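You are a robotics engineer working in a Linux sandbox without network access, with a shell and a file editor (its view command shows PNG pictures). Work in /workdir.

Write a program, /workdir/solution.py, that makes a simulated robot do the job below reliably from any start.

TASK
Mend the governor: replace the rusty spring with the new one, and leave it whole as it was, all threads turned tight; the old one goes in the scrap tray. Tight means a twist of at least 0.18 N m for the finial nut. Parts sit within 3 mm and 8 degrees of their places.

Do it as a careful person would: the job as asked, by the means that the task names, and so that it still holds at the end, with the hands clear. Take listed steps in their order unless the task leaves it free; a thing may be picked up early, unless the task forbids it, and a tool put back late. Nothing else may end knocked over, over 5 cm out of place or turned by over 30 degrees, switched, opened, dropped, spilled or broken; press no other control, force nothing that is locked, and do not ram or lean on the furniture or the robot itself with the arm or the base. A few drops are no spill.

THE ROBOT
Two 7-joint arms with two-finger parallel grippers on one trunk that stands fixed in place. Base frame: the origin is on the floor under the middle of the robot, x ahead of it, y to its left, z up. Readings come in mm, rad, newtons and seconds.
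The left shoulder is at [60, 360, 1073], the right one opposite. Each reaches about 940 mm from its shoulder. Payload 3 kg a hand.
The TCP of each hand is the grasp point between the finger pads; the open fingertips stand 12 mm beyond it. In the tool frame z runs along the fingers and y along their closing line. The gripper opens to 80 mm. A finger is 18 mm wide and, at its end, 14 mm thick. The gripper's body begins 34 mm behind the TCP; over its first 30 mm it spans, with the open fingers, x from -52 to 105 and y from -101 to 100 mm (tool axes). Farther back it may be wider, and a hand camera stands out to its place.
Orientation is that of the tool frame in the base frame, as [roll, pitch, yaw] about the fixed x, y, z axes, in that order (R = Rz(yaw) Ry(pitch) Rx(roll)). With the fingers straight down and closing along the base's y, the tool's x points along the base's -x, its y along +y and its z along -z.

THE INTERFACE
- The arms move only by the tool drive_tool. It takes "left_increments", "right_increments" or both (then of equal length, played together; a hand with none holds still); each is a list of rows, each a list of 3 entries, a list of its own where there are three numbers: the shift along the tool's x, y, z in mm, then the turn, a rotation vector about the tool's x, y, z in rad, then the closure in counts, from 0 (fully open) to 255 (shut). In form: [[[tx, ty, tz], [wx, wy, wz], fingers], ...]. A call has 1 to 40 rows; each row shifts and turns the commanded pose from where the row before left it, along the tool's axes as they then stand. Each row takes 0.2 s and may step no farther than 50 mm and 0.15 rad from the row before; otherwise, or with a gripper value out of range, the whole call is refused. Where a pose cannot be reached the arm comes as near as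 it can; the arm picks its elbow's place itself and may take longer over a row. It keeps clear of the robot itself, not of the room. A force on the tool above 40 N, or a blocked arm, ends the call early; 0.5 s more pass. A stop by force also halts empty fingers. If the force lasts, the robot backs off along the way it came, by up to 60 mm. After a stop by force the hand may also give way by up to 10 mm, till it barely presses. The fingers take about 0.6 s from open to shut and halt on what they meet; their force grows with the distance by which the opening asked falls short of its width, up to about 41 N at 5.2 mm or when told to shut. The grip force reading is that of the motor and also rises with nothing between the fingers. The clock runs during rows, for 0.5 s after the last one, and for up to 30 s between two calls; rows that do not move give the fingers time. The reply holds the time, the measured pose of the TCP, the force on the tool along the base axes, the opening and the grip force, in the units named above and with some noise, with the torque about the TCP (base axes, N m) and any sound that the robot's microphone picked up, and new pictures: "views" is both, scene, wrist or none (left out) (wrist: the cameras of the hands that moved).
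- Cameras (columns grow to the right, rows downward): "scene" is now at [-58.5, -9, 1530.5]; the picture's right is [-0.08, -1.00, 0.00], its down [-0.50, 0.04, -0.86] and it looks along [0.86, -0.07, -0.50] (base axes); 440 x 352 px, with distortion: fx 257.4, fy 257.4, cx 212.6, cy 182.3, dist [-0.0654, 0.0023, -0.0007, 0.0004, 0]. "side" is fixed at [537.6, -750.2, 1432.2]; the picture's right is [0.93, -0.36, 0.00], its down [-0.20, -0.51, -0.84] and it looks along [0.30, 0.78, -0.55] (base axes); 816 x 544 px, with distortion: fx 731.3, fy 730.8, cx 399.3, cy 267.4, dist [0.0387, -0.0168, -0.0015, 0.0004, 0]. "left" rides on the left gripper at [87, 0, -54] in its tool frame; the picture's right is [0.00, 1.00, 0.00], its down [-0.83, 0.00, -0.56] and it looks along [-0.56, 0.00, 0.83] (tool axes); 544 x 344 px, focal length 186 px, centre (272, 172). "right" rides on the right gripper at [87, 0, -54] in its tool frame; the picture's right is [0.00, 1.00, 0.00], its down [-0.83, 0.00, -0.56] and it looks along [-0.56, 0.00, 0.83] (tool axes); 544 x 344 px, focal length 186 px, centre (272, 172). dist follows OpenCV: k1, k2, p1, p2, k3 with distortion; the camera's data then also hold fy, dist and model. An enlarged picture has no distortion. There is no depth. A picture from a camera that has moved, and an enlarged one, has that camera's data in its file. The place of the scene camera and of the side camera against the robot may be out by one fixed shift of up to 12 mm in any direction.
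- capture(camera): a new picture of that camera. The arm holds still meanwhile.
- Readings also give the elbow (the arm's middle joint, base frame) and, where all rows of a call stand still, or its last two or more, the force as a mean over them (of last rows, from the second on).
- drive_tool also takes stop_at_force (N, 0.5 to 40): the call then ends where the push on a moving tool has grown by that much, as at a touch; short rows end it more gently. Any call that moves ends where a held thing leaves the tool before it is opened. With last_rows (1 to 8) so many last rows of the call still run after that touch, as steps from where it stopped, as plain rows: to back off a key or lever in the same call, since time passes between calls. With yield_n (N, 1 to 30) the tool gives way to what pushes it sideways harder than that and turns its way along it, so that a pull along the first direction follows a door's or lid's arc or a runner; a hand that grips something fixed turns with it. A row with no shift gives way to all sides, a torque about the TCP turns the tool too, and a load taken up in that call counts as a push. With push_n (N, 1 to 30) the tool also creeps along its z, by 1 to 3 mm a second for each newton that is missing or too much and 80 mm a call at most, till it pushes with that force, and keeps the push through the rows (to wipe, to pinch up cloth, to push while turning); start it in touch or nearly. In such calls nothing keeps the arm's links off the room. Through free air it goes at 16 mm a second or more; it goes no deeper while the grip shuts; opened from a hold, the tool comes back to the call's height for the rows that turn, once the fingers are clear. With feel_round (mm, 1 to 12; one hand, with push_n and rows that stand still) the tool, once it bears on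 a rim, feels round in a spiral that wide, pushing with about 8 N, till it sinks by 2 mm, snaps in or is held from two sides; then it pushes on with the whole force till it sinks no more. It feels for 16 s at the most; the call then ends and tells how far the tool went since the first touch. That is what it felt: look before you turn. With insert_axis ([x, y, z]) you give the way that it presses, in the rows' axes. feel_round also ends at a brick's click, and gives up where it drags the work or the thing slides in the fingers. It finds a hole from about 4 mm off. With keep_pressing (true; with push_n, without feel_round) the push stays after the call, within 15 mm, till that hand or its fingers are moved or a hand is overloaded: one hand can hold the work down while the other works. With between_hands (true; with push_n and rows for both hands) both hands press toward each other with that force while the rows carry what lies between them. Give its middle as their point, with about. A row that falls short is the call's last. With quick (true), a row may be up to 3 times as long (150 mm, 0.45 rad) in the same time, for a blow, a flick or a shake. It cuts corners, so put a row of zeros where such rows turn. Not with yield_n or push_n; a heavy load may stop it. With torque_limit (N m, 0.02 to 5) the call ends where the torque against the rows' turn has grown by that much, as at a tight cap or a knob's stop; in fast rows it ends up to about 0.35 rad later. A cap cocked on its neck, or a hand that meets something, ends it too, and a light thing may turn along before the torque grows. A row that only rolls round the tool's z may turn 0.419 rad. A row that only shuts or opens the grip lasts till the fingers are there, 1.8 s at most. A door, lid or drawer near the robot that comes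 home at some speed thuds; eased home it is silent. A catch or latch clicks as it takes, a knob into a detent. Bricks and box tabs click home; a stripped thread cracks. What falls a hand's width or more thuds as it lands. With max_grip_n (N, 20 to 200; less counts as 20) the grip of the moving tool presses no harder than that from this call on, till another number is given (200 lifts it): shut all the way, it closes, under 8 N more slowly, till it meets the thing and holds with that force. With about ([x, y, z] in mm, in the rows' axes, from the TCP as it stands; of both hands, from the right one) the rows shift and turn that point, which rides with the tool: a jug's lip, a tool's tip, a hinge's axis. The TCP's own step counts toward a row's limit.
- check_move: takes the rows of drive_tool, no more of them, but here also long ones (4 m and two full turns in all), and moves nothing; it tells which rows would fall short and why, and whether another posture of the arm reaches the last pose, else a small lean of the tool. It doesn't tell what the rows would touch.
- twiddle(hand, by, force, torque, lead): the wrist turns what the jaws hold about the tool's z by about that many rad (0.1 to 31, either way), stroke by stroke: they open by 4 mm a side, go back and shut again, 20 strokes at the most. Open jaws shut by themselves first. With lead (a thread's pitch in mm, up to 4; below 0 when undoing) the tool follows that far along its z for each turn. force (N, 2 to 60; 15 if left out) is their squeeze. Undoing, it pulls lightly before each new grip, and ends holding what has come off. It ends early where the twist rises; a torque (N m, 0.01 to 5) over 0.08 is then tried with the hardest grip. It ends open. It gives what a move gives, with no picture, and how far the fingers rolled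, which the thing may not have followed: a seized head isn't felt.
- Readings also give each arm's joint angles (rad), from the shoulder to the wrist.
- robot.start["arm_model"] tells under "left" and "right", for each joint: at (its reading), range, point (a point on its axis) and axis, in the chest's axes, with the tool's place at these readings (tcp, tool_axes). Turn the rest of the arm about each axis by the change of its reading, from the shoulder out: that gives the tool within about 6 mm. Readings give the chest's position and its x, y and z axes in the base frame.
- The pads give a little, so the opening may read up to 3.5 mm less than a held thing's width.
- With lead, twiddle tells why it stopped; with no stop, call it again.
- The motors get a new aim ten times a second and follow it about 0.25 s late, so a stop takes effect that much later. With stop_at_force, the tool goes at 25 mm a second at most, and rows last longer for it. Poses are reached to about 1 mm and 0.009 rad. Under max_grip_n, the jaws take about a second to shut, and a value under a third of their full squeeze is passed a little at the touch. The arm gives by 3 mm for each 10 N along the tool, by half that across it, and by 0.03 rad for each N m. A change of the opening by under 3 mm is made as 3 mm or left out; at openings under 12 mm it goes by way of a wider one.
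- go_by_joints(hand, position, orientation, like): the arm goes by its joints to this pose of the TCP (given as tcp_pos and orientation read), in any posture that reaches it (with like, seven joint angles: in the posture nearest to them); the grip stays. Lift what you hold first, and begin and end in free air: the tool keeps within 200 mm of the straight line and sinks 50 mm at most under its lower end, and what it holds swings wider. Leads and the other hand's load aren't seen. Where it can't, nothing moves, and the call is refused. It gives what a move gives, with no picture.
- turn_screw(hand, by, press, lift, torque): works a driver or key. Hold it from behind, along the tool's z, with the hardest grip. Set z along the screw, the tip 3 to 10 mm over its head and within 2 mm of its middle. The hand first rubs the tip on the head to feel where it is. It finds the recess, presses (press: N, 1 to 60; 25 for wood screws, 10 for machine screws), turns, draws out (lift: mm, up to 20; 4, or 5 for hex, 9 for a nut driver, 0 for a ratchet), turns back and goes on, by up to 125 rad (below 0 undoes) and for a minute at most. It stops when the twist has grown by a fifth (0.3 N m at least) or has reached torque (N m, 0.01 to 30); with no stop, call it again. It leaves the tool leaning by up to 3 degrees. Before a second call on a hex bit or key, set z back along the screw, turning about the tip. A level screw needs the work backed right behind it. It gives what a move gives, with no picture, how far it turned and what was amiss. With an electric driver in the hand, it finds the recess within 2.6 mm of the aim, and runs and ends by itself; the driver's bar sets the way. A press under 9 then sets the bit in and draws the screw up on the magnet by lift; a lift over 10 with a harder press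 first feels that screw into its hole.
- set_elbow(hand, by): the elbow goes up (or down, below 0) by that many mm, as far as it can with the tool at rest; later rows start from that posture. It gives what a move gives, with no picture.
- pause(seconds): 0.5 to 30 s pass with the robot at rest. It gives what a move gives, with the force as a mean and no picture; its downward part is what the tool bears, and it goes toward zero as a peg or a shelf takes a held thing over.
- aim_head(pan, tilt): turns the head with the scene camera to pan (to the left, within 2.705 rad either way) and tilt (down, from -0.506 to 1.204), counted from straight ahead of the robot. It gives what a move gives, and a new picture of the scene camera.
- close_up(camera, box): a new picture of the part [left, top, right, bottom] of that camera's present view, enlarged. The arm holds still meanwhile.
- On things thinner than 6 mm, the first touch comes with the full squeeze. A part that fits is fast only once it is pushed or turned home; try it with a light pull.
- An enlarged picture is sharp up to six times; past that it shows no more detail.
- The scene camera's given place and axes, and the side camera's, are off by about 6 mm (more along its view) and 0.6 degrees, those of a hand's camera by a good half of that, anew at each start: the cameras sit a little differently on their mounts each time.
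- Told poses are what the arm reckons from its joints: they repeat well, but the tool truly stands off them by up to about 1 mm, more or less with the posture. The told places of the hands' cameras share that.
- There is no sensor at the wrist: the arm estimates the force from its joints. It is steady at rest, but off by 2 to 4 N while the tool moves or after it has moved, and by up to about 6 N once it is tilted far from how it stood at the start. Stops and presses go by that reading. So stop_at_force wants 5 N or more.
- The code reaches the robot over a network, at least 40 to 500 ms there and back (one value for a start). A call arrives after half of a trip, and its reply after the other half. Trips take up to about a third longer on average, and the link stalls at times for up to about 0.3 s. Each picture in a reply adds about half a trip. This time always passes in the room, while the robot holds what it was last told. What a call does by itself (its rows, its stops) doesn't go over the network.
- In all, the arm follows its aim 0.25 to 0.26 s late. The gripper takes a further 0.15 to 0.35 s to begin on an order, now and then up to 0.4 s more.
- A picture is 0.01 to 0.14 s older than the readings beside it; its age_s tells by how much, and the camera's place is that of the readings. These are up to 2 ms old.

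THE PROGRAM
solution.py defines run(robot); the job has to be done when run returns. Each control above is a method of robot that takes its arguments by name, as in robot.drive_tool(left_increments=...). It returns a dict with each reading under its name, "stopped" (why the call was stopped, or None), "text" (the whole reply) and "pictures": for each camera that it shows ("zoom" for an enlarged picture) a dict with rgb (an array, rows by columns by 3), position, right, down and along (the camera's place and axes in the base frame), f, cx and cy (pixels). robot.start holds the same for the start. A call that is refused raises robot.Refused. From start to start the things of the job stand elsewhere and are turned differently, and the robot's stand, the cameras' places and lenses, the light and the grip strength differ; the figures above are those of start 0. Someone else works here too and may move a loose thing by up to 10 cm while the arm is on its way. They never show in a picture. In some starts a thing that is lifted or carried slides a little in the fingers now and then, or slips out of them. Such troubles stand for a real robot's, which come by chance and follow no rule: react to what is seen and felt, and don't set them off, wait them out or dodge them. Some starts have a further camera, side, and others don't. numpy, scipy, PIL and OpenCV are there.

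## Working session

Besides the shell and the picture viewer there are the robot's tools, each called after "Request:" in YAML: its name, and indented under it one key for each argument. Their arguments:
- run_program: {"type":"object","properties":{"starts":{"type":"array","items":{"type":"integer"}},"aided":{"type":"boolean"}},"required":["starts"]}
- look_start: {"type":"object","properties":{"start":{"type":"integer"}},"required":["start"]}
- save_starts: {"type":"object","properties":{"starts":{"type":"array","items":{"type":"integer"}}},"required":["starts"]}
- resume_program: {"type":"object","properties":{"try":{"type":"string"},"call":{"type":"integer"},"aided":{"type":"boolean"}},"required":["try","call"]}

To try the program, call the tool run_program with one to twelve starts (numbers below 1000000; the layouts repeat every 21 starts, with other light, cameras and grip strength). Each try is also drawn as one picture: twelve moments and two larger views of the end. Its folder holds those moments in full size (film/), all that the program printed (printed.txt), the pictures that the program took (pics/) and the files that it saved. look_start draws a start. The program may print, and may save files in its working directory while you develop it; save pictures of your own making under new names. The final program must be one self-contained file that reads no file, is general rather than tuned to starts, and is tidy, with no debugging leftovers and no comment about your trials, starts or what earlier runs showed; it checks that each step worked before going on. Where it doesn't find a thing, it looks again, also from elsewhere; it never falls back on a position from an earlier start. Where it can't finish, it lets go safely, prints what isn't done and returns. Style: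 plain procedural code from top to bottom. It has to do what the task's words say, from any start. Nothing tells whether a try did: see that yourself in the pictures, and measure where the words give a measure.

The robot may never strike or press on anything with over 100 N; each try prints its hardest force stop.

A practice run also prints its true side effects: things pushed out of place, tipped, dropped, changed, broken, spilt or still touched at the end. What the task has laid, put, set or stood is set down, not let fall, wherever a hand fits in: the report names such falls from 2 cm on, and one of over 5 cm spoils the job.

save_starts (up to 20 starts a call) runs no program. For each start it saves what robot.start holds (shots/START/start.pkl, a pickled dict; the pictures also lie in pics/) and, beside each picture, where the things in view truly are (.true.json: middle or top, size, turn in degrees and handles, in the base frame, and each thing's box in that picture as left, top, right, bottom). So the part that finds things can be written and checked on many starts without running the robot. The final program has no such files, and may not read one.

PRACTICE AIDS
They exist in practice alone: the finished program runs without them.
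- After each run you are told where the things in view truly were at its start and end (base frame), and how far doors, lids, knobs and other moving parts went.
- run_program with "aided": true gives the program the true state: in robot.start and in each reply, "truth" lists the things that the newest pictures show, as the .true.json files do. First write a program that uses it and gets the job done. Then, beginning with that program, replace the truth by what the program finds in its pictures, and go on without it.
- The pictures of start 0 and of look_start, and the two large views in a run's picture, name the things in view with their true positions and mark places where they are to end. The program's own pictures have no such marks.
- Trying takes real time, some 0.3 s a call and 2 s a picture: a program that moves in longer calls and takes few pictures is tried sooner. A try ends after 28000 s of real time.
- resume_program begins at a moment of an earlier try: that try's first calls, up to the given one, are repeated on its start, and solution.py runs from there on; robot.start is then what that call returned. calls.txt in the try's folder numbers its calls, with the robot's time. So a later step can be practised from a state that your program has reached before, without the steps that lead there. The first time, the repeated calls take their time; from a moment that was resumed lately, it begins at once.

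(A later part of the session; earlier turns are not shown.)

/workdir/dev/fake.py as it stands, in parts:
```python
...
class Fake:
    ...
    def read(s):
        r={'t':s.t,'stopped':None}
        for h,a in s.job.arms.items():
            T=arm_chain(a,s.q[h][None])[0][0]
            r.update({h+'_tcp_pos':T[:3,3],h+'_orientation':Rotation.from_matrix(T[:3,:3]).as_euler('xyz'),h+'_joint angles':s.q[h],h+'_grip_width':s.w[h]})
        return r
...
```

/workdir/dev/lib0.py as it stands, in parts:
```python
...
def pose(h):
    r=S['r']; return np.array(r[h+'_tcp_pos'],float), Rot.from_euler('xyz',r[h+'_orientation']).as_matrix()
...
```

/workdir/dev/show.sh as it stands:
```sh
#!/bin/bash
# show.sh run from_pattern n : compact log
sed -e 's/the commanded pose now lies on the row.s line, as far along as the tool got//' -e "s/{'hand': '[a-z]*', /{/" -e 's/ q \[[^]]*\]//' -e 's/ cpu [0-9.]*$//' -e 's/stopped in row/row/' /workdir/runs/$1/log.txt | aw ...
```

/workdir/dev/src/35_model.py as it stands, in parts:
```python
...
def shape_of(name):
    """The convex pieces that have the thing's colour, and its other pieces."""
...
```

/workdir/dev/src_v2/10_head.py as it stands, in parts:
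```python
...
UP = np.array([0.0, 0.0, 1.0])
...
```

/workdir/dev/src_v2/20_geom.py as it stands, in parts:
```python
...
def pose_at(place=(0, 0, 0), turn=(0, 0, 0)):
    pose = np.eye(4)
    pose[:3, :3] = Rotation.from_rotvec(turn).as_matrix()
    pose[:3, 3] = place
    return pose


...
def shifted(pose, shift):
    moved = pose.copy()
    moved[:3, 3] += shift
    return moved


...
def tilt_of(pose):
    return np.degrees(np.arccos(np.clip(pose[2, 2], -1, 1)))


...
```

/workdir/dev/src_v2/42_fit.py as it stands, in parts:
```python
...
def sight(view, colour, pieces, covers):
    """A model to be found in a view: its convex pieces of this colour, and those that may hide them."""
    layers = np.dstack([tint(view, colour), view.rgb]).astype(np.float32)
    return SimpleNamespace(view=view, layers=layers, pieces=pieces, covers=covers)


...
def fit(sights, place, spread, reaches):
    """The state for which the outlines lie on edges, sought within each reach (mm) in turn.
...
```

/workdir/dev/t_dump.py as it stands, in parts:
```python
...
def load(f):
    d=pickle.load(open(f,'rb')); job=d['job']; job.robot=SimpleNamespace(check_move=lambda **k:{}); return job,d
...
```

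Request:
resume_program:
  try: "045_start42"
  call: 251
  aided: true

```text
start 42: the program ran to its end; ended at 635 s after 33 calls; force stops 0; side effects: none; picture: runs/047_start42/film.png
truly, at the start (base frame, mm): spring middle [866.0, -128.0, 751.0], turned -88.0 degrees; governor sleeve middle [800.0, -155.0, 850.0], turned -90.0 degrees; three-ball governor head middle [805.0, -155.0, 886.0], turned -90.0 degrees; finial nut middle [800.0, -155.0, 925.0], turned -90.0 degrees; rusty spring middle [800.0, -155.0, 826.0], turned -90.0 degrees; scrap tray top [735.0, -5.0, 744.0], turned -90.0 degrees
truly, at the end (base frame, mm): spring middle [800.0, -155.0, 826.0], turned -145.0 degrees; governor sleeve middle [800.0, -155.0, 850.0], turned -140.0 degrees; three-ball governor head middle [805.0, -155.0, 886.0], turned -90.0 degrees; finial nut middle [800.0, -155.0, 932.0], turned -158.0 degrees; rusty spring middle [733.0, 0.0, 758.0], turned 119.0 degrees; scrap tray top [735.0, -5.0, 744.0], turned -90.0 degrees; peg board middle [765.0, -310.0, 750.0], turned -90.0 degrees; scrap tray middle [735.0, -5.0, 752.0], turned -90.0 degrees; leaflet middle [1067.0, -163.0, 873.0], turned -89.0 degrees; red handwheel middle [825.0, 110.0, 749.0], turned -90.0 degrees; steam whistle middle [741.0, 114.0, 749.0], turned -100.0 degrees; bronze injector middle [904.0, 114.0, 749.0], turned -78.0 degrees; pressure gauge middle [650.0, 114.0, 749.0], turned -82.0 degrees; brown card box right side middle [770.0, 202.0, 741.0], turned to 0.0 degrees (shut 90.0, open 0.0); brown card box right back ear middle [858.0, 202.0, 741.0], turned to 0.0 degrees (shut 90.0, open 0.0); brown card box right front ear middle [680.0, 202.0, 741.0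], turned to -0.0 degrees (shut 90.0, open 0.0)
truly, parts that move: brown card box right side turns from 90 (shut) to 0 (open) degrees: 0 at the start, 0 to 0 on the way, 0 at the end; brown card box right back ear turns from 90 (shut) to 0 (open) degrees: 0 at the start, 0 to 0 on the way, 0 at the end; brown card box right front ear turns from 90 (shut) to 0 (open) degrees: -0 at the start, -0 to -0 on the way, -0 at the end
[-3.6  2.1]
start t 613.4 tcp [ 800.  -154.4  932.4] tilt 0.4 w 26.0 F [-2.7  1.8 -3.9] q7 -0.576 | true [800.0, -155.0, 932.0] 0 -2.0
paused t 615.0 tcp [ 800.9 -155.1  934.7] tilt 0.4 w 26.0 F [-1.4  1.4 -0.9] q7 -0.576 | true [801.0, -156.0, 935.0] 0 -2.0
  pull a None t 616.3 tcp [ 800.8 -155.2  938.1] tilt 0.4 w 26.0 F [-2.1 -0.4 -1.8] q7 -0.578 | true [801.0, -156.0, 938.0] 0 -2.0
  back t 617.7 tcp [ 800.7 -154.9  934.7] tilt 0.4 w 26.0 F [-1.2 -1.3  0. ] q7 -0.576 | true [800.0, -156.0, 935.0] 0 -2.0
["right joints allow a turn about the tool's z of: [2.793, -3.316]"]
pushed t 619.2 tcp [ 800.  -154.4  932.4] tilt 0.4 w 26.0 F [-4.6  0.2  4.7] q7 -0.578 | true [800.0, -155.0, 932.0] 0 -2.0
  pull b None t 620.5 tcp [ 800.  -154.4  932.4] tilt 0.4 w 26.0 F [-3.9  0.5  1.9] q7 -0.578 | true [800.0, -155.0, 932.0] 0 -2.0
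  back t 621.4 tcp [ 800.  -154.4  932.4] tilt 0.5 w 26.0 F [-3.9  0.5  1.7] q7 -0.578 | true [800.0, -155.0, 932.0] 0 -2.0
["right joints allow a turn about the tool's z of: [1.92, -4.189]"]
turned 0 t 623.3 tcp [ 800.1 -154.4  932.2] tilt 0.6 w 26.0 F [-7.7 -0.5  6.8] q7 0.271 | true [800.0, -155.0, 932.0] 0 -54.0
  pull 0 None t 624.5 tcp [ 800.1 -154.4  932.2] tilt 0.6 w 26.0 F [-5.6  0.7  1.9] q7 0.269 | true [800.0, -155.0, 932.0] 0 -54.0
  back t 625.4 tcp [ 800.1 -154.4  932.2] tilt 0.6 w 26.0 F [-5.4  0.8  2.1] q7 0.267 | true [800.0, -155.0, 932.0] 0 -54.0
["right joints allow a turn about the tool's z of: [1.047, -5.061]"]
turned 1 t 627.2 tcp [ 800.  -154.5  932. ] tilt 0.3 w 26.0 F [-5.9  1.4  6.1] q7 1.124 | true [800.0, -155.0, 932.0] 0 -106.0
  pull 1 None t 628.5 tcp [ 800.  -154.5  932. ] tilt 0.3 w 26.0 F [-4.8  1.7  1.7] q7 1.124 | true [800.0, -155.0, 932.0] 0 -106.0
  back t 629.4 tcp [ 800.  -154.5  932. ] tilt 0.3 w 26.0 F [-4.   2.1  1.3] q7 1.122 | true [800.0, -155.0, 932.0] 0 -106.0
["right joints allow a turn about the tool's z of: [0.175, -5.934]"]
turned 2 t 631.2 tcp [ 799.9 -154.5  931.7] tilt 0.2 w 26.0 F [-4.5  1.8  4.2] q7 1.981 | true [800.0, -155.0, 932.0] 0 -158.0
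  pull 2 None t 632.5 tcp [ 799.9 -154.4  931.7] tilt 0.2 w 26.0 F [-2.6  2.1 -0.7] q7 1.981 | true [800.0, -155.0, 932.0] 0 -158.0
  back t 633.3 tcp [ 799.9 -154.4  931.7] tilt 0.2 w 26.0 F [-2.5  2.  -0.9] q7 1.979 | true [800.0, -155.0, 932.0] 0 -158.0
open t 634.6 tcp [ 800.9 -155.9  932.6] tilt 0.2 w 40.0 F [-0.5 -1.4 -0.1] q7 1.979 | true [800.0, -155.0, 932.0] 0 -158.0
```

```bash
cd /workdir; dev/show.sh 045_start39 405 600 165 | grep -v "lower\|carry$\|set_elbow" | awk '/fit/{k++; if (k%2) next} {print}' | head -44; echo; n=$(grep "bring head spindle" runs/045_start23/log.txt | sed 's/.*#\s*\([0-9]*\).*/\1/'); dev/show.sh 045_start23 $n 600 215 | grep -v "lower$\|carry$" | head -60
```

```text
 837.6 #405        = carry goal [696.5 110.1 752.8] tcp [696.3 106.4 787.5] tilt 20 head -90 w 25.8
 840.8 #406          > drive_tool {'stop_at_force': 6} tcp [695.9 106.4 758.1] w 25.8 F [1.1 0.  0.7] | row 12 (left hand): touch;  
 843.3 #408    find nut
 864.2 #427        fit51 nut found 0.98 mid [695.5  97.6 752.8] tilt 90.0 moved [0. 0. 0.] | err [ 0.5  0.6 -1.2] true tilt 90 yaw 0.0
 864.2 #427    pick nut
 879.6 #434        fit53 nut found 1.00 mid [695.7  97.5 752.8] tilt 90.0 moved [ 0.3 -0.1 -0. ] | err [ 0.7  0.5 -1.2] true tilt 90 yaw 0.0
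 885.8 #438      = pick held nut tcp [695.8 103.8 787.5] tilt 10 head -90 w 25.8
 885.8 #438    set_down
 893.4 #444        = carry goal [667.4 174.9 748.8] tcp [666.4 174.1 786.8] tilt 36 head -140 w 25.8
 896.6 #445          > drive_tool {'stop_at_force': 6} tcp [666.3 174.3 756.5] w 25.8 F [ 2.1 -0.5  0.4] | row 12 (left hand): touch;  
 899.1 #447    find nut
 921.8 #466        fit55 nut found 1.00 mid [671.2 185.6 752.2] tilt 0.0 moved [-1.3  4.5 -2.4] | err [ 0.2  0.6 -0.8] true tilt 0 yaw -87.0
 921.8 #466        fit57 nut found 1.00 mid [671.1 185.7 752.2] tilt 1.2 moved [-0.1  0.1 -0. ] | err [ 0.1  0.7 -0.8] true tilt 0 yaw -87.0
 921.8 #466    pick nut
 931.7 #475      = pick held nut tcp [671.5 185.5 783.7] tilt 0 head 120 w 25.5
 931.7 #475    put_on_spindle nut
 936.3 #479          fit59 nut found 1.00 mid [750.9  -4.6 948.4] tilt 0.9 moved [ 0.   0.1 -0.5] | err [-0.1  0.4 -0.6] true tilt 0 yaw -128.0
 937.1 #480        = carry goal [750.5  -4.9 911.5] tcp [750.8  -5.3 949.9] tilt 1 head 80 w 25.5
 939.2 #481          > drive_tool {'stop_at_force': 6} tcp [750.7  -5.3 935.5] w 25.5 F [ 0.4 -1.2  0.5] | row 7 (left hand): touch;  
 940.5 #482          > drive_tool {'stop_at_force': 6} tcp [749.8  -5.4 933. ] w 25.5 F [-1.8 -0.8 -2.6] | row 3 (left hand): touch;  
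 940.5 #482      tighten
 996.4 #483          > twiddle {'by': 12.5, 'force': 22, 'lead': 1.25, 'torque': 0.25} tcp [749.8  -5.4 936.5] w 0.0 F [ 0.1 -0.2  0. ] | heard: thud, thud fingers r
 998.5 #485        = tighten False
 998.5 #485    find nut
1023.8 #509        fit61 nut found 1.00 mid [803.1 -45.8 748.3] tilt 132.0 moved [-1.4 -1.9 -6.2] | err [ 0.1  0.2 -0.7] true tilt 132 yaw 11.0
1023.8 #509        fit63 nut found 1.00 mid [803.1 -45.8 748.3] tilt 132.3 moved [ 0.  0. -0.] | err [ 0.1  0.2 -0.7] true tilt 132 yaw 11.0
1023.8 #509    pick nut
1023.8 #509      nudge nut
1023.8 #509  give_up

 589.1 #212        fit27 sleeve found 0.84 mid [ 495.6 -149.6  850.1] tilt 0.4 moved [-0.3 -0.7  0.3] | err [0.6 0.4 0.1] true tilt 0 yaw -8.0
 589.1 #212  bring head spindle
 589.1 #212    pick head
 598.9 #218        fit28 head found 0.94 mid [501.6 -11.6 766.4] tilt 0.2 moved [-0.4  0.4 -0. ] | err [-0.4  5.4  0.4] true tilt 0 yaw -170.0
 606.5 #222      = pick held head tcp [501.7 -11.4 822.4] tilt 0 head 100 w 23.6
 606.5 #222    put_on_spindle head
 611.4 #226          fit29 head found 0.83 mid [ 496.7 -150.6  961.1] tilt 0.2 moved [ 0.  -0.1  0.1] | err [0.7 5.4 0.1] true tilt 1 yaw -179.0
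 612.9 #227        = carry goal [ 495.5 -149.8  859.7] tcp [ 495.5 -150.6  988.4] tilt 0 head 90 w 23.6
 619.2 #228          > drive_tool {'stop_at_force': 6} tcp [ 495.4 -150.2  913.1] w 23.6 F [-0.5  2.4  0.4] | row 27 (left hand): touch;  
 619.2 #228        = lower 1.2
 622.1 #231        fit30 head found 0.95 mid [ 495.3 -149.9  885.6] tilt 0.1 moved [-0.1  0.2 -1.3] | err [ 0.3  5.1 -0.4] true tilt 0 yaw -180.0
 622.1 #231  bring nut spindle
 622.1 #231    pick nut
 629.2 #236        fit31 nut found 1.00 mid [417.2 -59.7 752.4] tilt 0.4 moved [-0.   0.4 -0. ] | err [ 0.2  0.3 -0.6] true tilt 0 yaw -32.0
 637.4 #240      = pick held nut tcp [417.6 -58.8 782.4] tilt 0 head 99 w 26.0
 637.4 #240    put_on_spindle nut
 642.4 #244          fit32 nut found 1.00 mid [ 495.9 -150.2  949. ] tilt 0.9 moved [-0.   0.1  0.4] | err [-0.1 -0.2 -1. ] true tilt 0 yaw -21.0
 644.1 #245        = carry goal [ 495.5 -149.8  911.7] tcp [ 495.5 -150.1  949. ] tilt 1 head 110 w 26.0
 646.5 #246          > drive_tool {'stop_at_force': 6} tcp [ 495.1 -150.2  932.1] w 26.0 F [1.3 0.6 1.6] | row 8 (left hand): touch;  
 646.5 #246        = lower 0.5
 646.5 #246      tighten
 688.8 #247          > twiddle {'by': 12.5, 'force': 22, 'lead': 1.25, 'torque': 0.25} tcp [ 494.7 -149.5  930.3] w 41.0 F [-0.3  1.7  1.3] | fingers rolled: 12.497 strokes: 5 
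 741.7 #249          > twiddle {'by': 12.5, 'force': 22, 'lead': 1.25, 'torque': 0.25} tcp [ 494.9 -150.4  928.5] w 41.0 F [0.7 1.8 0.7] | fingers rolled: 12.497 strokes: 5 
 794.8 #251          > twiddle {'by': 12.5, 'force': 22, 'lead': 1.25, 'torque': 0.25} tcp [ 495.  -150.3  926.5] w 41.0 F [1.  1.  0.9] | fingers rolled: 12.497 strokes: 5 
 859.1 #253          > twiddle {'by': 12.5, 'force': 22, 'lead': 1.25, 'torque': 0.25} tcp [ 494.9 -150.   926.7] w 40.5 F [0.2 1.3 0.3] | fingers rolled: 7.871 strokes: 6 
 925.0 #255          > twiddle {'by': 12.5, 'force': 22, 'lead': 1.25, 'torque': 0.25} tcp [ 493.3 -149.9  927.2] w 41.2 F [0.7 0.9 0.4] | fingers rolled: 12.497 strokes: 6 
 986.7 #257          > twiddle {'by': 12.5, 'force': 22, 'lead': 1.25, 'torque': 0.25} tcp [ 496.2 -147.4  927.5] w 41.0 F [1.1 2.4 0.1] | fingers rolled: 4.416 strokes: 8 
 989.9 #260        = tighten False
 993.8 #263        fit33 nut found 0.86 mid [ 495.6 -149.8  923.9] tilt 0.1 moved [ 0.5 -0.2 -0.7] | err [ 0.6  0.2 -1.1] true tilt 0 yaw -12.0
 993.8 #263    pick nut
 997.8 #265        > set_elbow {'by': 227.84635108444854} tcp [ 495.1 -150.1  971.3] w 41.6 F [ 1.   2.2 -0.2] | left hand out of reach, approached as far as the arm can: row 1 [ 382.1  304.9 1087.8]
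1071.4 #273        > twiddle {'by': -12.5, 'force': 22, 'lead': -1.25} tcp [ 494.9 -149.8  927.7] w 41.0 F [-0.6  1.6  1.1] | fingers rolled: -12.497 strokes: 6 
1135.2 #275        > twiddle {'by': -12.5, 'force': 22, 'lead': -1.25} tcp [ 494.5 -149.7  930.2] w 41.0 F [0.2 2.1 1.1] | fingers rolled: -12.497 strokes: 5 
1198.4 #277        > twiddle {'by': -12.5, 'force': 22, 'lead': -1.25} tcp [ 495.5 -150.4  932.2] w 41.0 F [-0.1  2.6  0.6] | fingers rolled: -12.497 strokes: 5 
1219.4 #279        > twiddle {'by': -12.5, 'force': 22, 'lead': -1.25} tcp [ 495.4 -150.   937.6] w 26.0 F [ 0.   3.4 -0.8] | fingers rolled: -4.712 strokes: 3 stopped: it has come off its thread and is still held 
1221.7 #281      = pick held nut tcp [ 495.3 -149.8  950.2] tilt 0 head -126 w 25.8
1221.7 #281    put_on_spindle nut
1223.9 #284          fit34 nut found 0.95 mid [ 495.5 -150.1  948.9] tilt 0.2 moved [0.4 0.2 0.3] | err [ 0.5 -0.1 -1.1] true tilt 0 yaw -139.0
1225.4 #285        = carry goal [ 495.5 -149.8  911.7] tcp [ 495.3 -149.2  949.3] tilt 0 head -150 w 25.8
1227.8 #286          > drive_tool {'stop_at_force': 6} tcp [ 495.4 -149.8  932.7] w 25.8 F [-0.9  2.8  0.9] | row 7 (left hand): touch;  
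1227.8 #286        = lower 0.3
1227.8 #286      tighten
1270.3 #287          > twiddle {'by': 12.5, 'force': 22, 'lead': 1.25, 'torque': 0.25} tcp [ 494.5 -150.2  929.7] w 41.0 F [-0.1  2.2  0.6] | fingers rolled: 12.497 strokes: 5 
1324.0 #289          > twiddle {'by': 12.5, 'force': 22, 'lead': 1.25, 'torque': 0.25} tcp [ 494.7 -150.1  928.8] w 41.0 F [-1.   2.  -0.1] | fingers rolled: 12.497 strokes: 6 
1387.8 #291          > twiddle {'by': 12.5, 'force': 22, 'lead': 1.25, 'torque': 0.25} tcp [ 495.4 -150.2  927. ] w 41.2 F [-0.1  3.3  0.6] | fingers rolled: 12.497 strokes: 7 
1449.4 #293          > twiddle {'by': 12.5, 'force': 22, 'lead': 1.25, 'torque': 0.25} tcp [ 495.2 -149.5  926.5] w 41.0 F [-0.1  1.8  0. ] | fingers rolled: 8.186 strokes: 7 stopped: the twist at the wrist rose to 
1453.0 #296          > drive_tool {'torque_limit': 0.25} tcp [ 495.  -149.5  925.4] w 25.8 F [-0.4  3.2  1.6] | row 2 (left hand): the torque grew by the amount asked 
1453.0 #296        = tighten True
1456.1 #299        fit35 nut found 0.91 mid [ 495.3 -149.7  924.1] tilt 0.2 moved [ 0.3 -0.2 -0.3] | err [ 0.3  0.3 -0.9] true tilt 0 yaw -128.0
```

```bash
cd /workdir; grep "#25[357]\|#260\|#293\|#296" runs/045_start23/log.txt | sed 's/.*tcp/tcp/' | cut -c1-400; echo; grep -h "twiddle.*'by': 12.5" runs/0[345]*/log.txt | grep -v "rolled: 12.49" | sed 's/.*| //; s/stops so far[^N]*N//' | cut -c1-230; echo; grep -h "torque_limit" runs/0[345]*/log.txt | sed 's/.*tcp/tcp/; s/stops so far[^N]*N//; s/the torque grew by the amount asked//' | cut -c1-100 | awk '{print $0}' | grep -o "row [0-9]*" | sort | uniq -c
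```

```text
tcp [ 494.9 -150.   926.7] w 40.5 F [0.2 1.3 0.3] | fingers rolled: 7.871 strokes: 6 
tcp [ 493.3 -149.9  927.2] w 41.2 F [0.7 0.9 0.4] | fingers rolled: 12.497 strokes: 6 
tcp [ 496.2 -147.4  927.5] w 41.0 F [1.1 2.4 0.1] | fingers rolled: 4.416 strokes: 8 
 989.9 #260        = tighten False cpu 0.2
tcp [ 495.2 -149.5  926.5] w 41.0 F [-0.1  1.8  0. ] | fingers rolled: 8.186 strokes: 7 stopped: the twist at the wrist rose to the torque asked for 
tcp [ 495.  -149.5  925.4] w 25.8 F [-0.4  3.2  1.6] | stopped in row 2 (left hand): the torque grew by the amount asked 
1453.0 #296        = tighten True cpu 0.2

fingers rolled: 0.017 strokes: 2 stopped: the twist at the wrist rose to the torque asked for 
fingers rolled: 11.903 strokes: 6 stopped: the twist at the wrist rose to the torque asked for 
fingers rolled: 11.99 strokes: 7 stopped: the twist at the wrist rose to the torque asked for 
fingers rolled: 12.043 strokes: 9 
fingers rolled: 2.426 strokes: 5 stopped: the twist at the wrist rose to the torque asked for 
fingers rolled: 7.435 strokes: 7 stopped: the twist at the wrist rose to the torque asked for 
fingers rolled: 0.681 strokes: 2 stopped: the twist at the wrist rose to the torque asked for 
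fingers rolled: 0.192 strokes: 2 stopped: the twist at the wrist rose to the torque asked for 
fingers rolled: 0.367 strokes: 2 stopped: the twist at the wrist rose to the torque asked for 
fingers rolled: 0.035 strokes: 2 stopped: the twist at the wrist rose to the torque asked for 
fingers rolled: 3.456 strokes: 4 stopped: the twist at the wrist rose to the torque asked for 
fingers rolled: 0.035 strokes: 2 stopped: the twist at the wrist rose to the torque asked for 
fingers rolled: 0.035 strokes: 2 stopped: the twist at the wrist rose to the torque asked for 
fingers rolled: 7.871 strokes: 6 
fingers rolled: 4.416 strokes: 8 
fingers rolled: 8.186 strokes: 7 stopped: the twist at the wrist rose to the torque asked for 
 fingers rolled: 11.781 strokes: 7 stopped: the twist at the wrist rose to the torque asked for 
fingers rolled: 4.416 strokes: 7 stopped: the twist at the wrist rose to the torque asked for 
fingers rolled: 0.017 strokes: 2 stopped: the twist at the wrist rose to the torque asked for 
fingers rolled: 1.484 strokes: 3 stopped: the twist at the wrist rose to the torque asked for 
fingers rolled: 0.401 strokes: 2 stopped: the twist at the wrist rose to the torque asked for 
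heard: thud fingers rolled: 2.269 strokes: 2 stopped: the grip shut on nothing 
heard: thud, thud fingers rolled: 11.694 strokes: 5 stopped: the grip shut on nothing 
fingers rolled: 10.716 strokes: 8 stopped: the twist at the wrist rose to the torque asked for 
heard: thud, thud fingers rolled: 2.443 strokes: 2 stopped: the grip shut on nothing 
fingers rolled: 3.735 strokes: 4 stopped: the twist at the wrist rose to the torque asked for 

     16 row 2
      5 row 3
```

```bash
cd /workdir; cat > dev/t_flip.py <<'E'
exec(open('dev/off.py').read())
def loadfit(f):
    d=pickle.load(open(f,'rb'))
    for v in d['views']: v.rgb=(v.rgb/200).astype(np.float32)
    return d
def score(views,pose,mode):
    balls,hubs=shape_of('head')
    sights=[sight(v,'brass',hubs if mode!=2 else hubs[::2],balls+(hubs[1:2] if mode==2 else [])) for v in views]
    if mode!=0:
        for s in sights: s.layers[...,0]=0
    return fit(sights,lambda st,view: shifted(pose,st),[0.7]*3,(1.5,1))[1]
if __name__=='__main__':
  seen=set()
  for f in sorted(glob.glob('runs/0[234]*/fit*.pkl')):
    d=pickle.load(open(f,'rb'))
    if d['name']!='head' or len(d['views'])<2 or not d['truth'] or list(d['spread'])!=[2,2,2,0.15,0.15,0.1]: continue
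    d=loadfit(f); pose=d['pose']; tw=pose@pose_at(40*UP,(np.pi,0,0))
    print(f[5:],'fit',round(tilt_of(pose)),'true',d['truth'].get('tilt'),' | '.join(f'{score(d["views"],pose,m):.3f} {score(d["views"],tw,m):.3f}' for m in (0,1,2)))
E
python dev/t_flip.py
```

```text
042_start15/fit27.pkl fit 0 true 0 0.077 0.039 | 0.077 0.039 | 0.077 0.035
042_start16/fit37.pkl fit 110 true 111 0.001 0.001 | 0.002 0.002 | 0.001 0.001
042_start16/fit40.pkl fit 112 true 111 0.069 0.025 | 0.069 0.024 | 0.067 0.021
042_start21/fit11.pkl fit 112 true 111 0.073 0.049 | 0.073 0.047 | 0.040 0.023
045_start24/fit36.pkl fit 0 true 0 0.064 0.051 | 0.064 0.049 | 0.064 0.050
045_start25/fit30.pkl fit 0 true 0 0.105 0.061 | 0.104 0.063 | 0.105 0.050
045_start29/fit27.pkl fit 111 true 111 0.037 0.024 | 0.037 0.024 | 0.032 0.014
045_start29/fit31.pkl fit 111 true 112 0.039 0.023 | 0.039 0.023 | 0.035 0.018
045_start29/fit35.pkl fit 112 true 112 0.034 0.020 | 0.034 0.021 | 0.030 0.014
045_start29/fit39.pkl fit 111 true 112 0.045 0.017 | 0.049 0.017 | 0.044 0.010
045_start29/fit43.pkl fit 111 true 112 0.037 0.018 | 0.039 0.019 | 0.035 0.010
045_start29/fit47.pkl fit 112 true 112 0.044 0.033 | 0.043 0.034 | 0.031 0.017
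045_start29/fit53.pkl fit 0 true 0 0.050 0.030 | 0.050 0.029 | 0.047 0.024
045_start29/fit57.pkl fit 61 true 119 0.072 0.090 | 0.069 0.092 | 0.029 0.059
045_start29/fit69.pkl fit 111 true 112 0.052 0.025 | 0.044 0.024 | 0.039 0.019
045_start29/fit73.pkl fit 111 true 112 0.065 0.045 | 0.063 0.044 | 0.034 0.022
045_start32/fit27.pkl fit 0 true 0 0.070 0.031 | 0.070 0.031 | 0.069 0.029
```

```bash
cd /workdir && wc -l dev/src/*.py && cat dev/src/10_head.py dev/src/20_geom.py dev/src/30_arm.py dev/src/35_model.py
```

```text
   43 dev/src/10_head.py
   53 dev/src/20_geom.py
  121 dev/src/30_arm.py
  105 dev/src/35_model.py
   63 dev/src/40_vision.py
  158 dev/src/42_fit.py
  108 dev/src/44_map.py
  181 dev/src/50_motion.py
  188 dev/src/55_look.py
  474 dev/src/60_steps.py
 1494 total
"""Mends the governor: the rusty spring comes out, the new one goes in, the nut is turned tight.

Lengths are in mm, forces in N. A pose is a 4x4 matrix in the base frame. A part's own frame
has its origin in the middle of its foot and z along its bore.
"""
from itertools import chain, islice, product
from types import SimpleNamespace

import cv2
import numpy as np
from scipy import ndimage
from scipy.spatial import cKDTree
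from scipy.spatial.transform import Rotation

UP = np.array([0.0, 0.0, 1.0])

# The things of the job. seat: the height of the foot over the bench when assembled; radius: where
# the fingers take it; period: the turn after which it looks the same; rests: the tilts at which it
# can lie; lean: the tilt from which it still drops back on its foot; grips: the hand's tilt against
# the bore, the height taken, and how far the hand stays back.
SPRING = dict(seat=72, length=27, radius=10.8, period=0, rests=(0, 90), lean=14,
              grips=[(50, 25, 0), (57, 25, 0), (80, 18, 7), (70, 19, 7), (90, 18, 7), (60, 19, 7), (50, 19, 7),
                     (0, 25, 0), (12, 25, 0), (22, 25, 0), (35, 25, 0)])
THINGS = {
    "rusty spring": SimpleNamespace(colour="copper", **SPRING),
    "new spring": SimpleNamespace(colour="blue", **SPRING),
    "sleeve": SimpleNamespace(colour="copper", seat=100, length=20, radius=12.8, period=0, rests=(0, 90), lean=30,
                              grips=[(48, 20, 0), (80, 11, 5), (65, 12, 5), (48, 13, 6), (90, 10, 5), (0, 18, 0),
                                     (25, 18, 0)]),
    "head": SimpleNamespace(colour="brass", seat=120, length=52, radius=12.0, period=120, rests=(0, 60, 111), lean=14,
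                            grips=[(0, 53, 0), (25, 51, 0), (50, 49, 2), (70, 48, 5), (80, 47, 5), (90, 47, 5)]),
    "nut": SimpleNamespace(colour="brass", seat=172, length=26, radius=13.5, period=0, rests=(0, 90, 132), lean=44,
                           grips=[(0, 14, 0), (20, 12, 3), (42, 8, 7), (65, 6, 5), (80, 6, 5), (90, 6, 5),
                                  (110, 6, 5), (132, 6, 5)]),
    "tray": SimpleNamespace(colour="red", length=23, radius=65.0, period=180, rests=(0,)),
}
SPINDLE_TIP = 182       # over the bench
PITCH, THREAD = 1.25, 7   # of the nut's thread, and how far the nut goes down it
TWIST = 0.25            # N m
HOVER = 45              # the hand stands back by this much for its last look at a part
WIDE = 44               # the opening for a rough pinch
SURE = 0.6              # so much of a model's outline has to be seen for the thing to count as found
HUES = {"brass": (30, 52), "copper": (12, 31), "warm": (14, 52), "red": (-14, 12), "blue": (200, 232)}


# ---------------------------------------------------------------- geometry

def pose_at(place=(0, 0, 0), turn=(0, 0, 0)):
    pose = np.eye(4)
    pose[:3, :3] = Rotation.from_rotvec(turn).as_matrix()
    pose[:3, 3] = place
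    return pose


def carried(pose, points):
    """The points of a thing that stands at this pose."""
    return points @ pose[:3, :3].T + pose[:3, 3]


def shifted(pose, shift):
    moved = pose.copy()
    moved[:3, 3] += shift
    return moved


def hand_pose(place, heading, tilt):
    """The tool with its camera toward the heading and its fingers leaning that way (degrees)."""
    turned = pose_at(place, UP * np.radians(heading))
    return turned @ pose_at(turn=(0, -np.radians(tilt), 0)) @ pose_at(turn=(np.pi, 0, 0))


def leaning(axis):
    """The shortest turn that takes the vertical to this axis."""
    normal = np.cross(UP, axis)
    return normal / (np.linalg.norm(normal) + 1e-12) * np.arctan2(np.linalg.norm(normal), axis[2])


def tilt_of(pose):
    return np.degrees(np.arccos(np.clip(pose[2, 2], -1, 1)))


def bearing(vectors):
    return np.arctan2(vectors[..., 1], vectors[..., 0])


def wrapped(angle, period=2 * np.pi):
    return (angle + period / 2) % period - period / 2


def ring(radius, height, count=24):
    angles = np.arange(count) * 2 * np.pi / count
    return np.column_stack([radius * np.cos(angles), radius * np.sin(angles), np.full(count, height)])


def lattice(*axes):
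    return np.stack(np.meshgrid(*axes, indexing="ij"), axis=-1).astype(float)


# ---------------------------------------------------------------- the arm, and what it could hit

# The hand without its fingers, as boxes in the tool frame: lowest corner, highest corner.
HAND_BOXES = np.array([
    [[-21, -102, -45], [21, 102, -35]],
    [[-24, -102, -65], [24, 102, -45]],
    [[-28, -102, -90], [28, 102, -65]],
    [[-32, -102, -120], [32, 102, -90]],
    [[-52, -18, -84], [0, 18, -48]],
    [[29, -8, -100], [58, 8, -78]],
    [[58, -8, -90], [83, 8, -70]],
    [[77, -13, -72], [90, 13, -59]],
    [[85, -13, -85], [101, 13, -53]],
    [[98, -13, -77], [111, 13, -64]],
], float)
CORNERS = np.array(list(product((0, 1), repeat=3)))


def finger_boxes(opening):
    half = opening / 2
    boxes = np.array([[[-9, half, -8], [9, half + 14, 12]], [[-11, half, -34], [11, half + 24, -8]]])
    return np.concatenate([boxes, np.sort(boxes * [1, -1, 1], axis=1)])


def box_corners(boxes):
    return boxes[:, CORNERS, [0, 1, 2]]


def arm_model(start, hand):
    """The joints' axes and the tool at the start readings, in the base frame."""
    model = start["arm_model"][hand]
    chest = pose_at(start["chest position"])
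    chest[:3, :3] = np.transpose(start["chest axes"])
    tool = pose_at(model["tcp"])
    tool[:3, :3] = np.transpose(model["tool_axes"])
    axes = np.array(model["axis"]) @ chest[:3, :3].T
    return SimpleNamespace(at=np.array(model["at"]), limits=np.array(model["range"]), tool=chest @ tool, closure=0,
                           points=carried(chest, np.array(model["point"])),
                           axes=axes / np.linalg.norm(axes, axis=1, keepdims=True))


def arm_chain(arm, joints):
    """Tool poses, joint places and joint axes for rows of joint angles."""
    moved = np.tile(np.eye(4), (len(joints), 1, 1))
    points, axes = [], []
    for point, axis, angle in zip(arm.points, arm.axes, (joints - arm.at).T):
        points.append(moved[:, :3, :3] @ point + moved[:, :3, 3])
        axes.append(moved[:, :3, :3] @ axis)
        step = np.tile(np.eye(4), (len(joints), 1, 1))
        step[:, :3, :3] = Rotation.from_rotvec(np.outer(angle, axis)).as_matrix()
        step[:, :3, 3] = point - step[:, :3, :3] @ point
        moved = moved @ step
    return moved @ arm.tool, np.stack(points, 1), np.stack(axes, 1)


def postures(arm, poses, joints, rounds=30, easing=0.7):
    """Joint angles for tool poses, found from the given ones, and how much room they leave (rad)."""
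    middle, half = arm.limits.mean(1), np.ptp(arm.limits, axis=1) / 2
    for turn in range(rounds):
        tools, points, axes = arm_chain(arm, joints)
        twist = Rotation.from_matrix(poses[:, :3, :3] @ tools[:, :3, :3].transpose(0, 2, 1)).as_rotvec()
        error = np.hstack([(poses[:, :3, 3] - tools[:, :3, 3]) / 300, twist])
        rates = np.dstack([np.cross(axes, tools[:, None, :3, 3] - points) / 300, axes])
        inverse = rates @ np.linalg.inv(rates.transpose(0, 2, 1) @ rates + 1e-3 * np.eye(6))
        ease = -0.3 * ((joints - middle) / half) ** 9 - 0.1 * joints * [0, 0, 1, 0, 0, 0, 0]
        ease *= turn < easing * rounds
        step = ease + np.einsum("nij,nj->ni", inverse, error - np.einsum("nij,ni->nj", rates, ease))
        step *= np.minimum(1, 0.4 / (np.abs(step).max(1, keepdims=True) + 1e-9))
        joints = np.clip(joints + step, *arm.limits.T)
    room = (half - np.abs(joints - middle)) - [0, 0, 0, 0.45, 0, 0, 0]
    return joints, np.where(np.linalg.norm(error, axis=1) < 0.005, room.min(1), -1.0)


def natural_postures(arm, poses):
    """The same with the elbow up: the start posture, swung toward each pose and rolled to it."""
    swing = bearing(poses[:, :3, 3] - arm.points[0]) - bearing(arm.tool[:3, 3] - arm.points[0])
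    roll = np.array([spin_of(pose) for pose in poses]) - spin_of(arm.tool) - swing
    joints = np.tile(arm.at, (len(poses), 1))
    joints[:, 0] += swing * np.sign(arm.axes[0, 2])
    middle = arm.limits[6].mean()
    joints[:, 6] = middle + wrapped(joints[:, 6] + roll * np.sign(arm.axes[6, 2]) - middle)
    return postures(arm, poses, joints)


def spin_of(pose):
    """The heading that the tool's x would have with the fingers brought straight down."""
    x_axis = Rotation.from_rotvec(-leaning(-pose[:3, 2])).apply(pose[:3, 0])
    return bearing(x_axis)


def box_gap(boxes, balls):
    outside = np.maximum(boxes[:, None, 0] - balls[:, :3], balls[:, :3] - boxes[:, None, 1])
    return (np.linalg.norm(np.maximum(outside, 0), axis=2) - balls[:, 3]).min(initial=99.0)


def rod_gap(start, end, radius, balls):
    along = np.clip((balls[:, :3] - start) @ (end - start) / ((end - start) @ (end - start)), 0, 1)
    distance = np.linalg.norm(balls[:, :3] - start - np.outer(along, end - start), axis=1)
    return (distance - balls[:, 3]).min(initial=199.0) - radius


def clearances(job, pose, joints, opening, solids):
    """How far fingers, hand and forearm stay beyond their safety margins; below 0 is too near."""
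    def near(balls):
        local = np.column_stack([carried(np.linalg.inv(pose), balls[:, :3]), balls[:, 3]])
        return local[(np.abs(local[:, :3] - [30, 0, -55]) - local[:, 3:] < [115, 135, 100]).all(1)]

    def over_bench(boxes):
        return carried(pose, box_corners(boxes))[..., 2].min() - job.bench

    fingers, things = finger_boxes(opening), near(solids)
    _, (points,), (axes,) = arm_chain(job.arm, joints[None])
    wrist, flange = points[5], carried(pose, np.array([[0, 0, -130.0], [0, 0, -240.0]]))
    rods = [(flange[0], flange[1], 47), (points[6], wrist, 50), (wrist, points[3], 62),
            (wrist - 80 * axes[5], wrist + 80 * axes[5], 50)]
    return np.array([box_gap(fingers, things) - 1.5, 10 * (over_bench(fingers) - 1),
                     box_gap(HAND_BOXES, things) - 3, box_gap(HAND_BOXES, near(job.clutter)) - 3,
                     over_bench(HAND_BOXES) - 6, min(rod_gap(*rod, solids) for rod in rods) - 3,
                     min(min(rod[0][2], rod[1][2]) - rod[2] for rod in rods) - job.bench - 20])


# ---------------------------------------------------------------- the things on the bench

BALL_CENTRES = ring(28.0, 20.0, 3) * [-1, 1, 1]      # of the head, whose x axis points between two balls
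BALL_RADIUS = 9.1
BOLTS = lattice([-39, 39], [-29, 29], [11]).reshape(-1, 3)
TRAY = np.array([50.5, 65.2, 23.0])                  # half width, half length, height


def drum(radius, bottom, top):
    return np.vstack([ring(radius, bottom, 48), ring(radius, top, 48)])


def globe(centre, radius):
    return centre + np.vstack([ring(radius * np.cos(a), radius * np.sin(a)) for a in np.linspace(-1.45, 1.45, 13)])


def shape_of(name):
    """The convex pieces that have the thing's colour, and its other pieces."""
    if name == "tray":
        corners = lattice([-1, 1], [-1, 1], [0]).reshape(-1, 1, 3)
        rims = [corners * (TRAY - 9) + ring(radius, height) for radius, height in ((8, 0), (9, TRAY[2]))]
        return [np.reshape(rims, (-1, 3))], []
    if name == "head":
        hubs = [drum(13, 0, 6), drum(7, 6, 40), drum(12, 40, 52)]
        return [globe(centre, BALL_RADIUS) for centre in BALL_CENTRES], hubs
    if name == "nut":
        return [drum(13.3, 0, 12), np.vstack([ring(3, 16), ring(5.1, 20), ring(0.8, 26)])], [drum(8, 12, 14)]
    return [drum(THINGS[name].radius, 0, THINGS[name].length)], []


def middle_of(name, pose):
    return carried(pose, UP * THINGS[name].length / 2)


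def lowest_of(name, pose):
    return carried(pose, np.vstack(sum(shape_of(name), [])))[:, 2].min()


def resting(name, spot, heading, tilt):
    """The pose of a thing that rests on the spot, tilted toward the heading (degrees)."""
    pose = pose_at(turn=UP * np.radians(heading)) @ pose_at(turn=(0, np.radians(tilt), 0))
    return shifted(pose, spot - [*middle_of(name, pose)[:2], lowest_of(name, pose)])


def seat_of(job, name):
    """The part's pose in the whole governor."""
    return job.stand @ pose_at(UP * THINGS[name].seat, UP * np.radians(30))


def alike(name, pose):
    """The poses in which the part would take up the same room, its bore pointing the same way."""
    return [pose @ pose_at(turn=UP * np.radians(angle)) for angle in range(0, 360, THINGS[name].period or 10)]


def on_spindle(job, pose):
    return np.linalg.norm((pose - job.stand)[:2, 3]) < 8 and pose[2, 3] > job.bench + 60


def balls_at(points, radius):
    points = np.reshape(points, (-1, 3))
    return np.column_stack([points, np.full(len(points), radius)])


def solid_of(name, pose):
    if name == "tray":
        grid = lattice(np.linspace(-1, 1, 15), np.linspace(-1, 1, 19), [1]) * (TRAY - [3, 3, 1])
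        return balls_at(carried(pose, np.vstack([*grid[[0, -1], :, 0], *grid[:, [0, -1], 0]])), 3.0)
    part = THINGS[name]
    heights = np.arange(4, 14 if name == "nut" else part.length, 6.0)
    rim = np.vstack([ring(part.radius - 4, height, 8) for height in heights])
    balls = [balls_at(carried(pose, rim), 4.0), balls_at(carried(pose, UP * (part.length - 5)), 5.0)]
    if name == "head":
        balls.append(balls_at(carried(pose, BALL_CENTRES), BALL_RADIUS))
    return np.vstack(balls)


def stand_solid(stand):
    """Base plate, bolts, pedestal, gear, pulley and spindle; the stand's x points at the pulley."""
    pulley = np.vstack([ring(13, reach, 10)[:, [2, 0, 1]] + 53 * UP for reach in (48, 55)])
    pedestal = np.vstack([ring(*level, 14) for level in ((17, 9), (14, 26), (13, 36), (13, 46), (12, 67))])
    shapes = [(lattice(np.linspace(-44, 44, 15), np.linspace(-34, 34, 12), [4]), 4), (pedestal, 5),
              (BOLTS - 2 * UP, 6), (lattice([20, 32], [0], [40, 53]), 10), (pulley, 6),
              (lattice([0], [0], np.arange(72, SPINDLE_TIP - 3, 3)), 4)]
    return np.vstack([balls_at(carried(stand, points), radius) for points, radius in shapes])


def solids(job, *without):
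    """All that is known to stand on the bench, and the other arm's column, as rows of x, y, z and radius."""
    loose = [solid_of(name, pose) for name, pose in job.places.items() if name not in without]
    column = job.arm.points[0] * [1, -1, 1] - np.outer(np.arange(0, 301, 60), UP)
    return np.vstack([job.tall, stand_solid(job.stand), balls_at(column, 115), *loose])


def known_pieces(job):
    """Convex pieces that cover the governor's column and the parts whose places are known."""
    pieces = [carried(job.stand, drum(19, 8, 72)), carried(job.stand, drum(4, 72, SPINDLE_TIP))]
    for name, pose in job.places.items():
        pieces += [carried(pose, piece) for piece in sum(shape_of(name), []) if name != "tray"]
    return pieces


def gap_between(balls, others):
    return (np.linalg.norm(balls[:, None, :3] - others[:, :3], axis=2) - balls[:, 3:] - others[:, 3]).min(initial=99.0)
```

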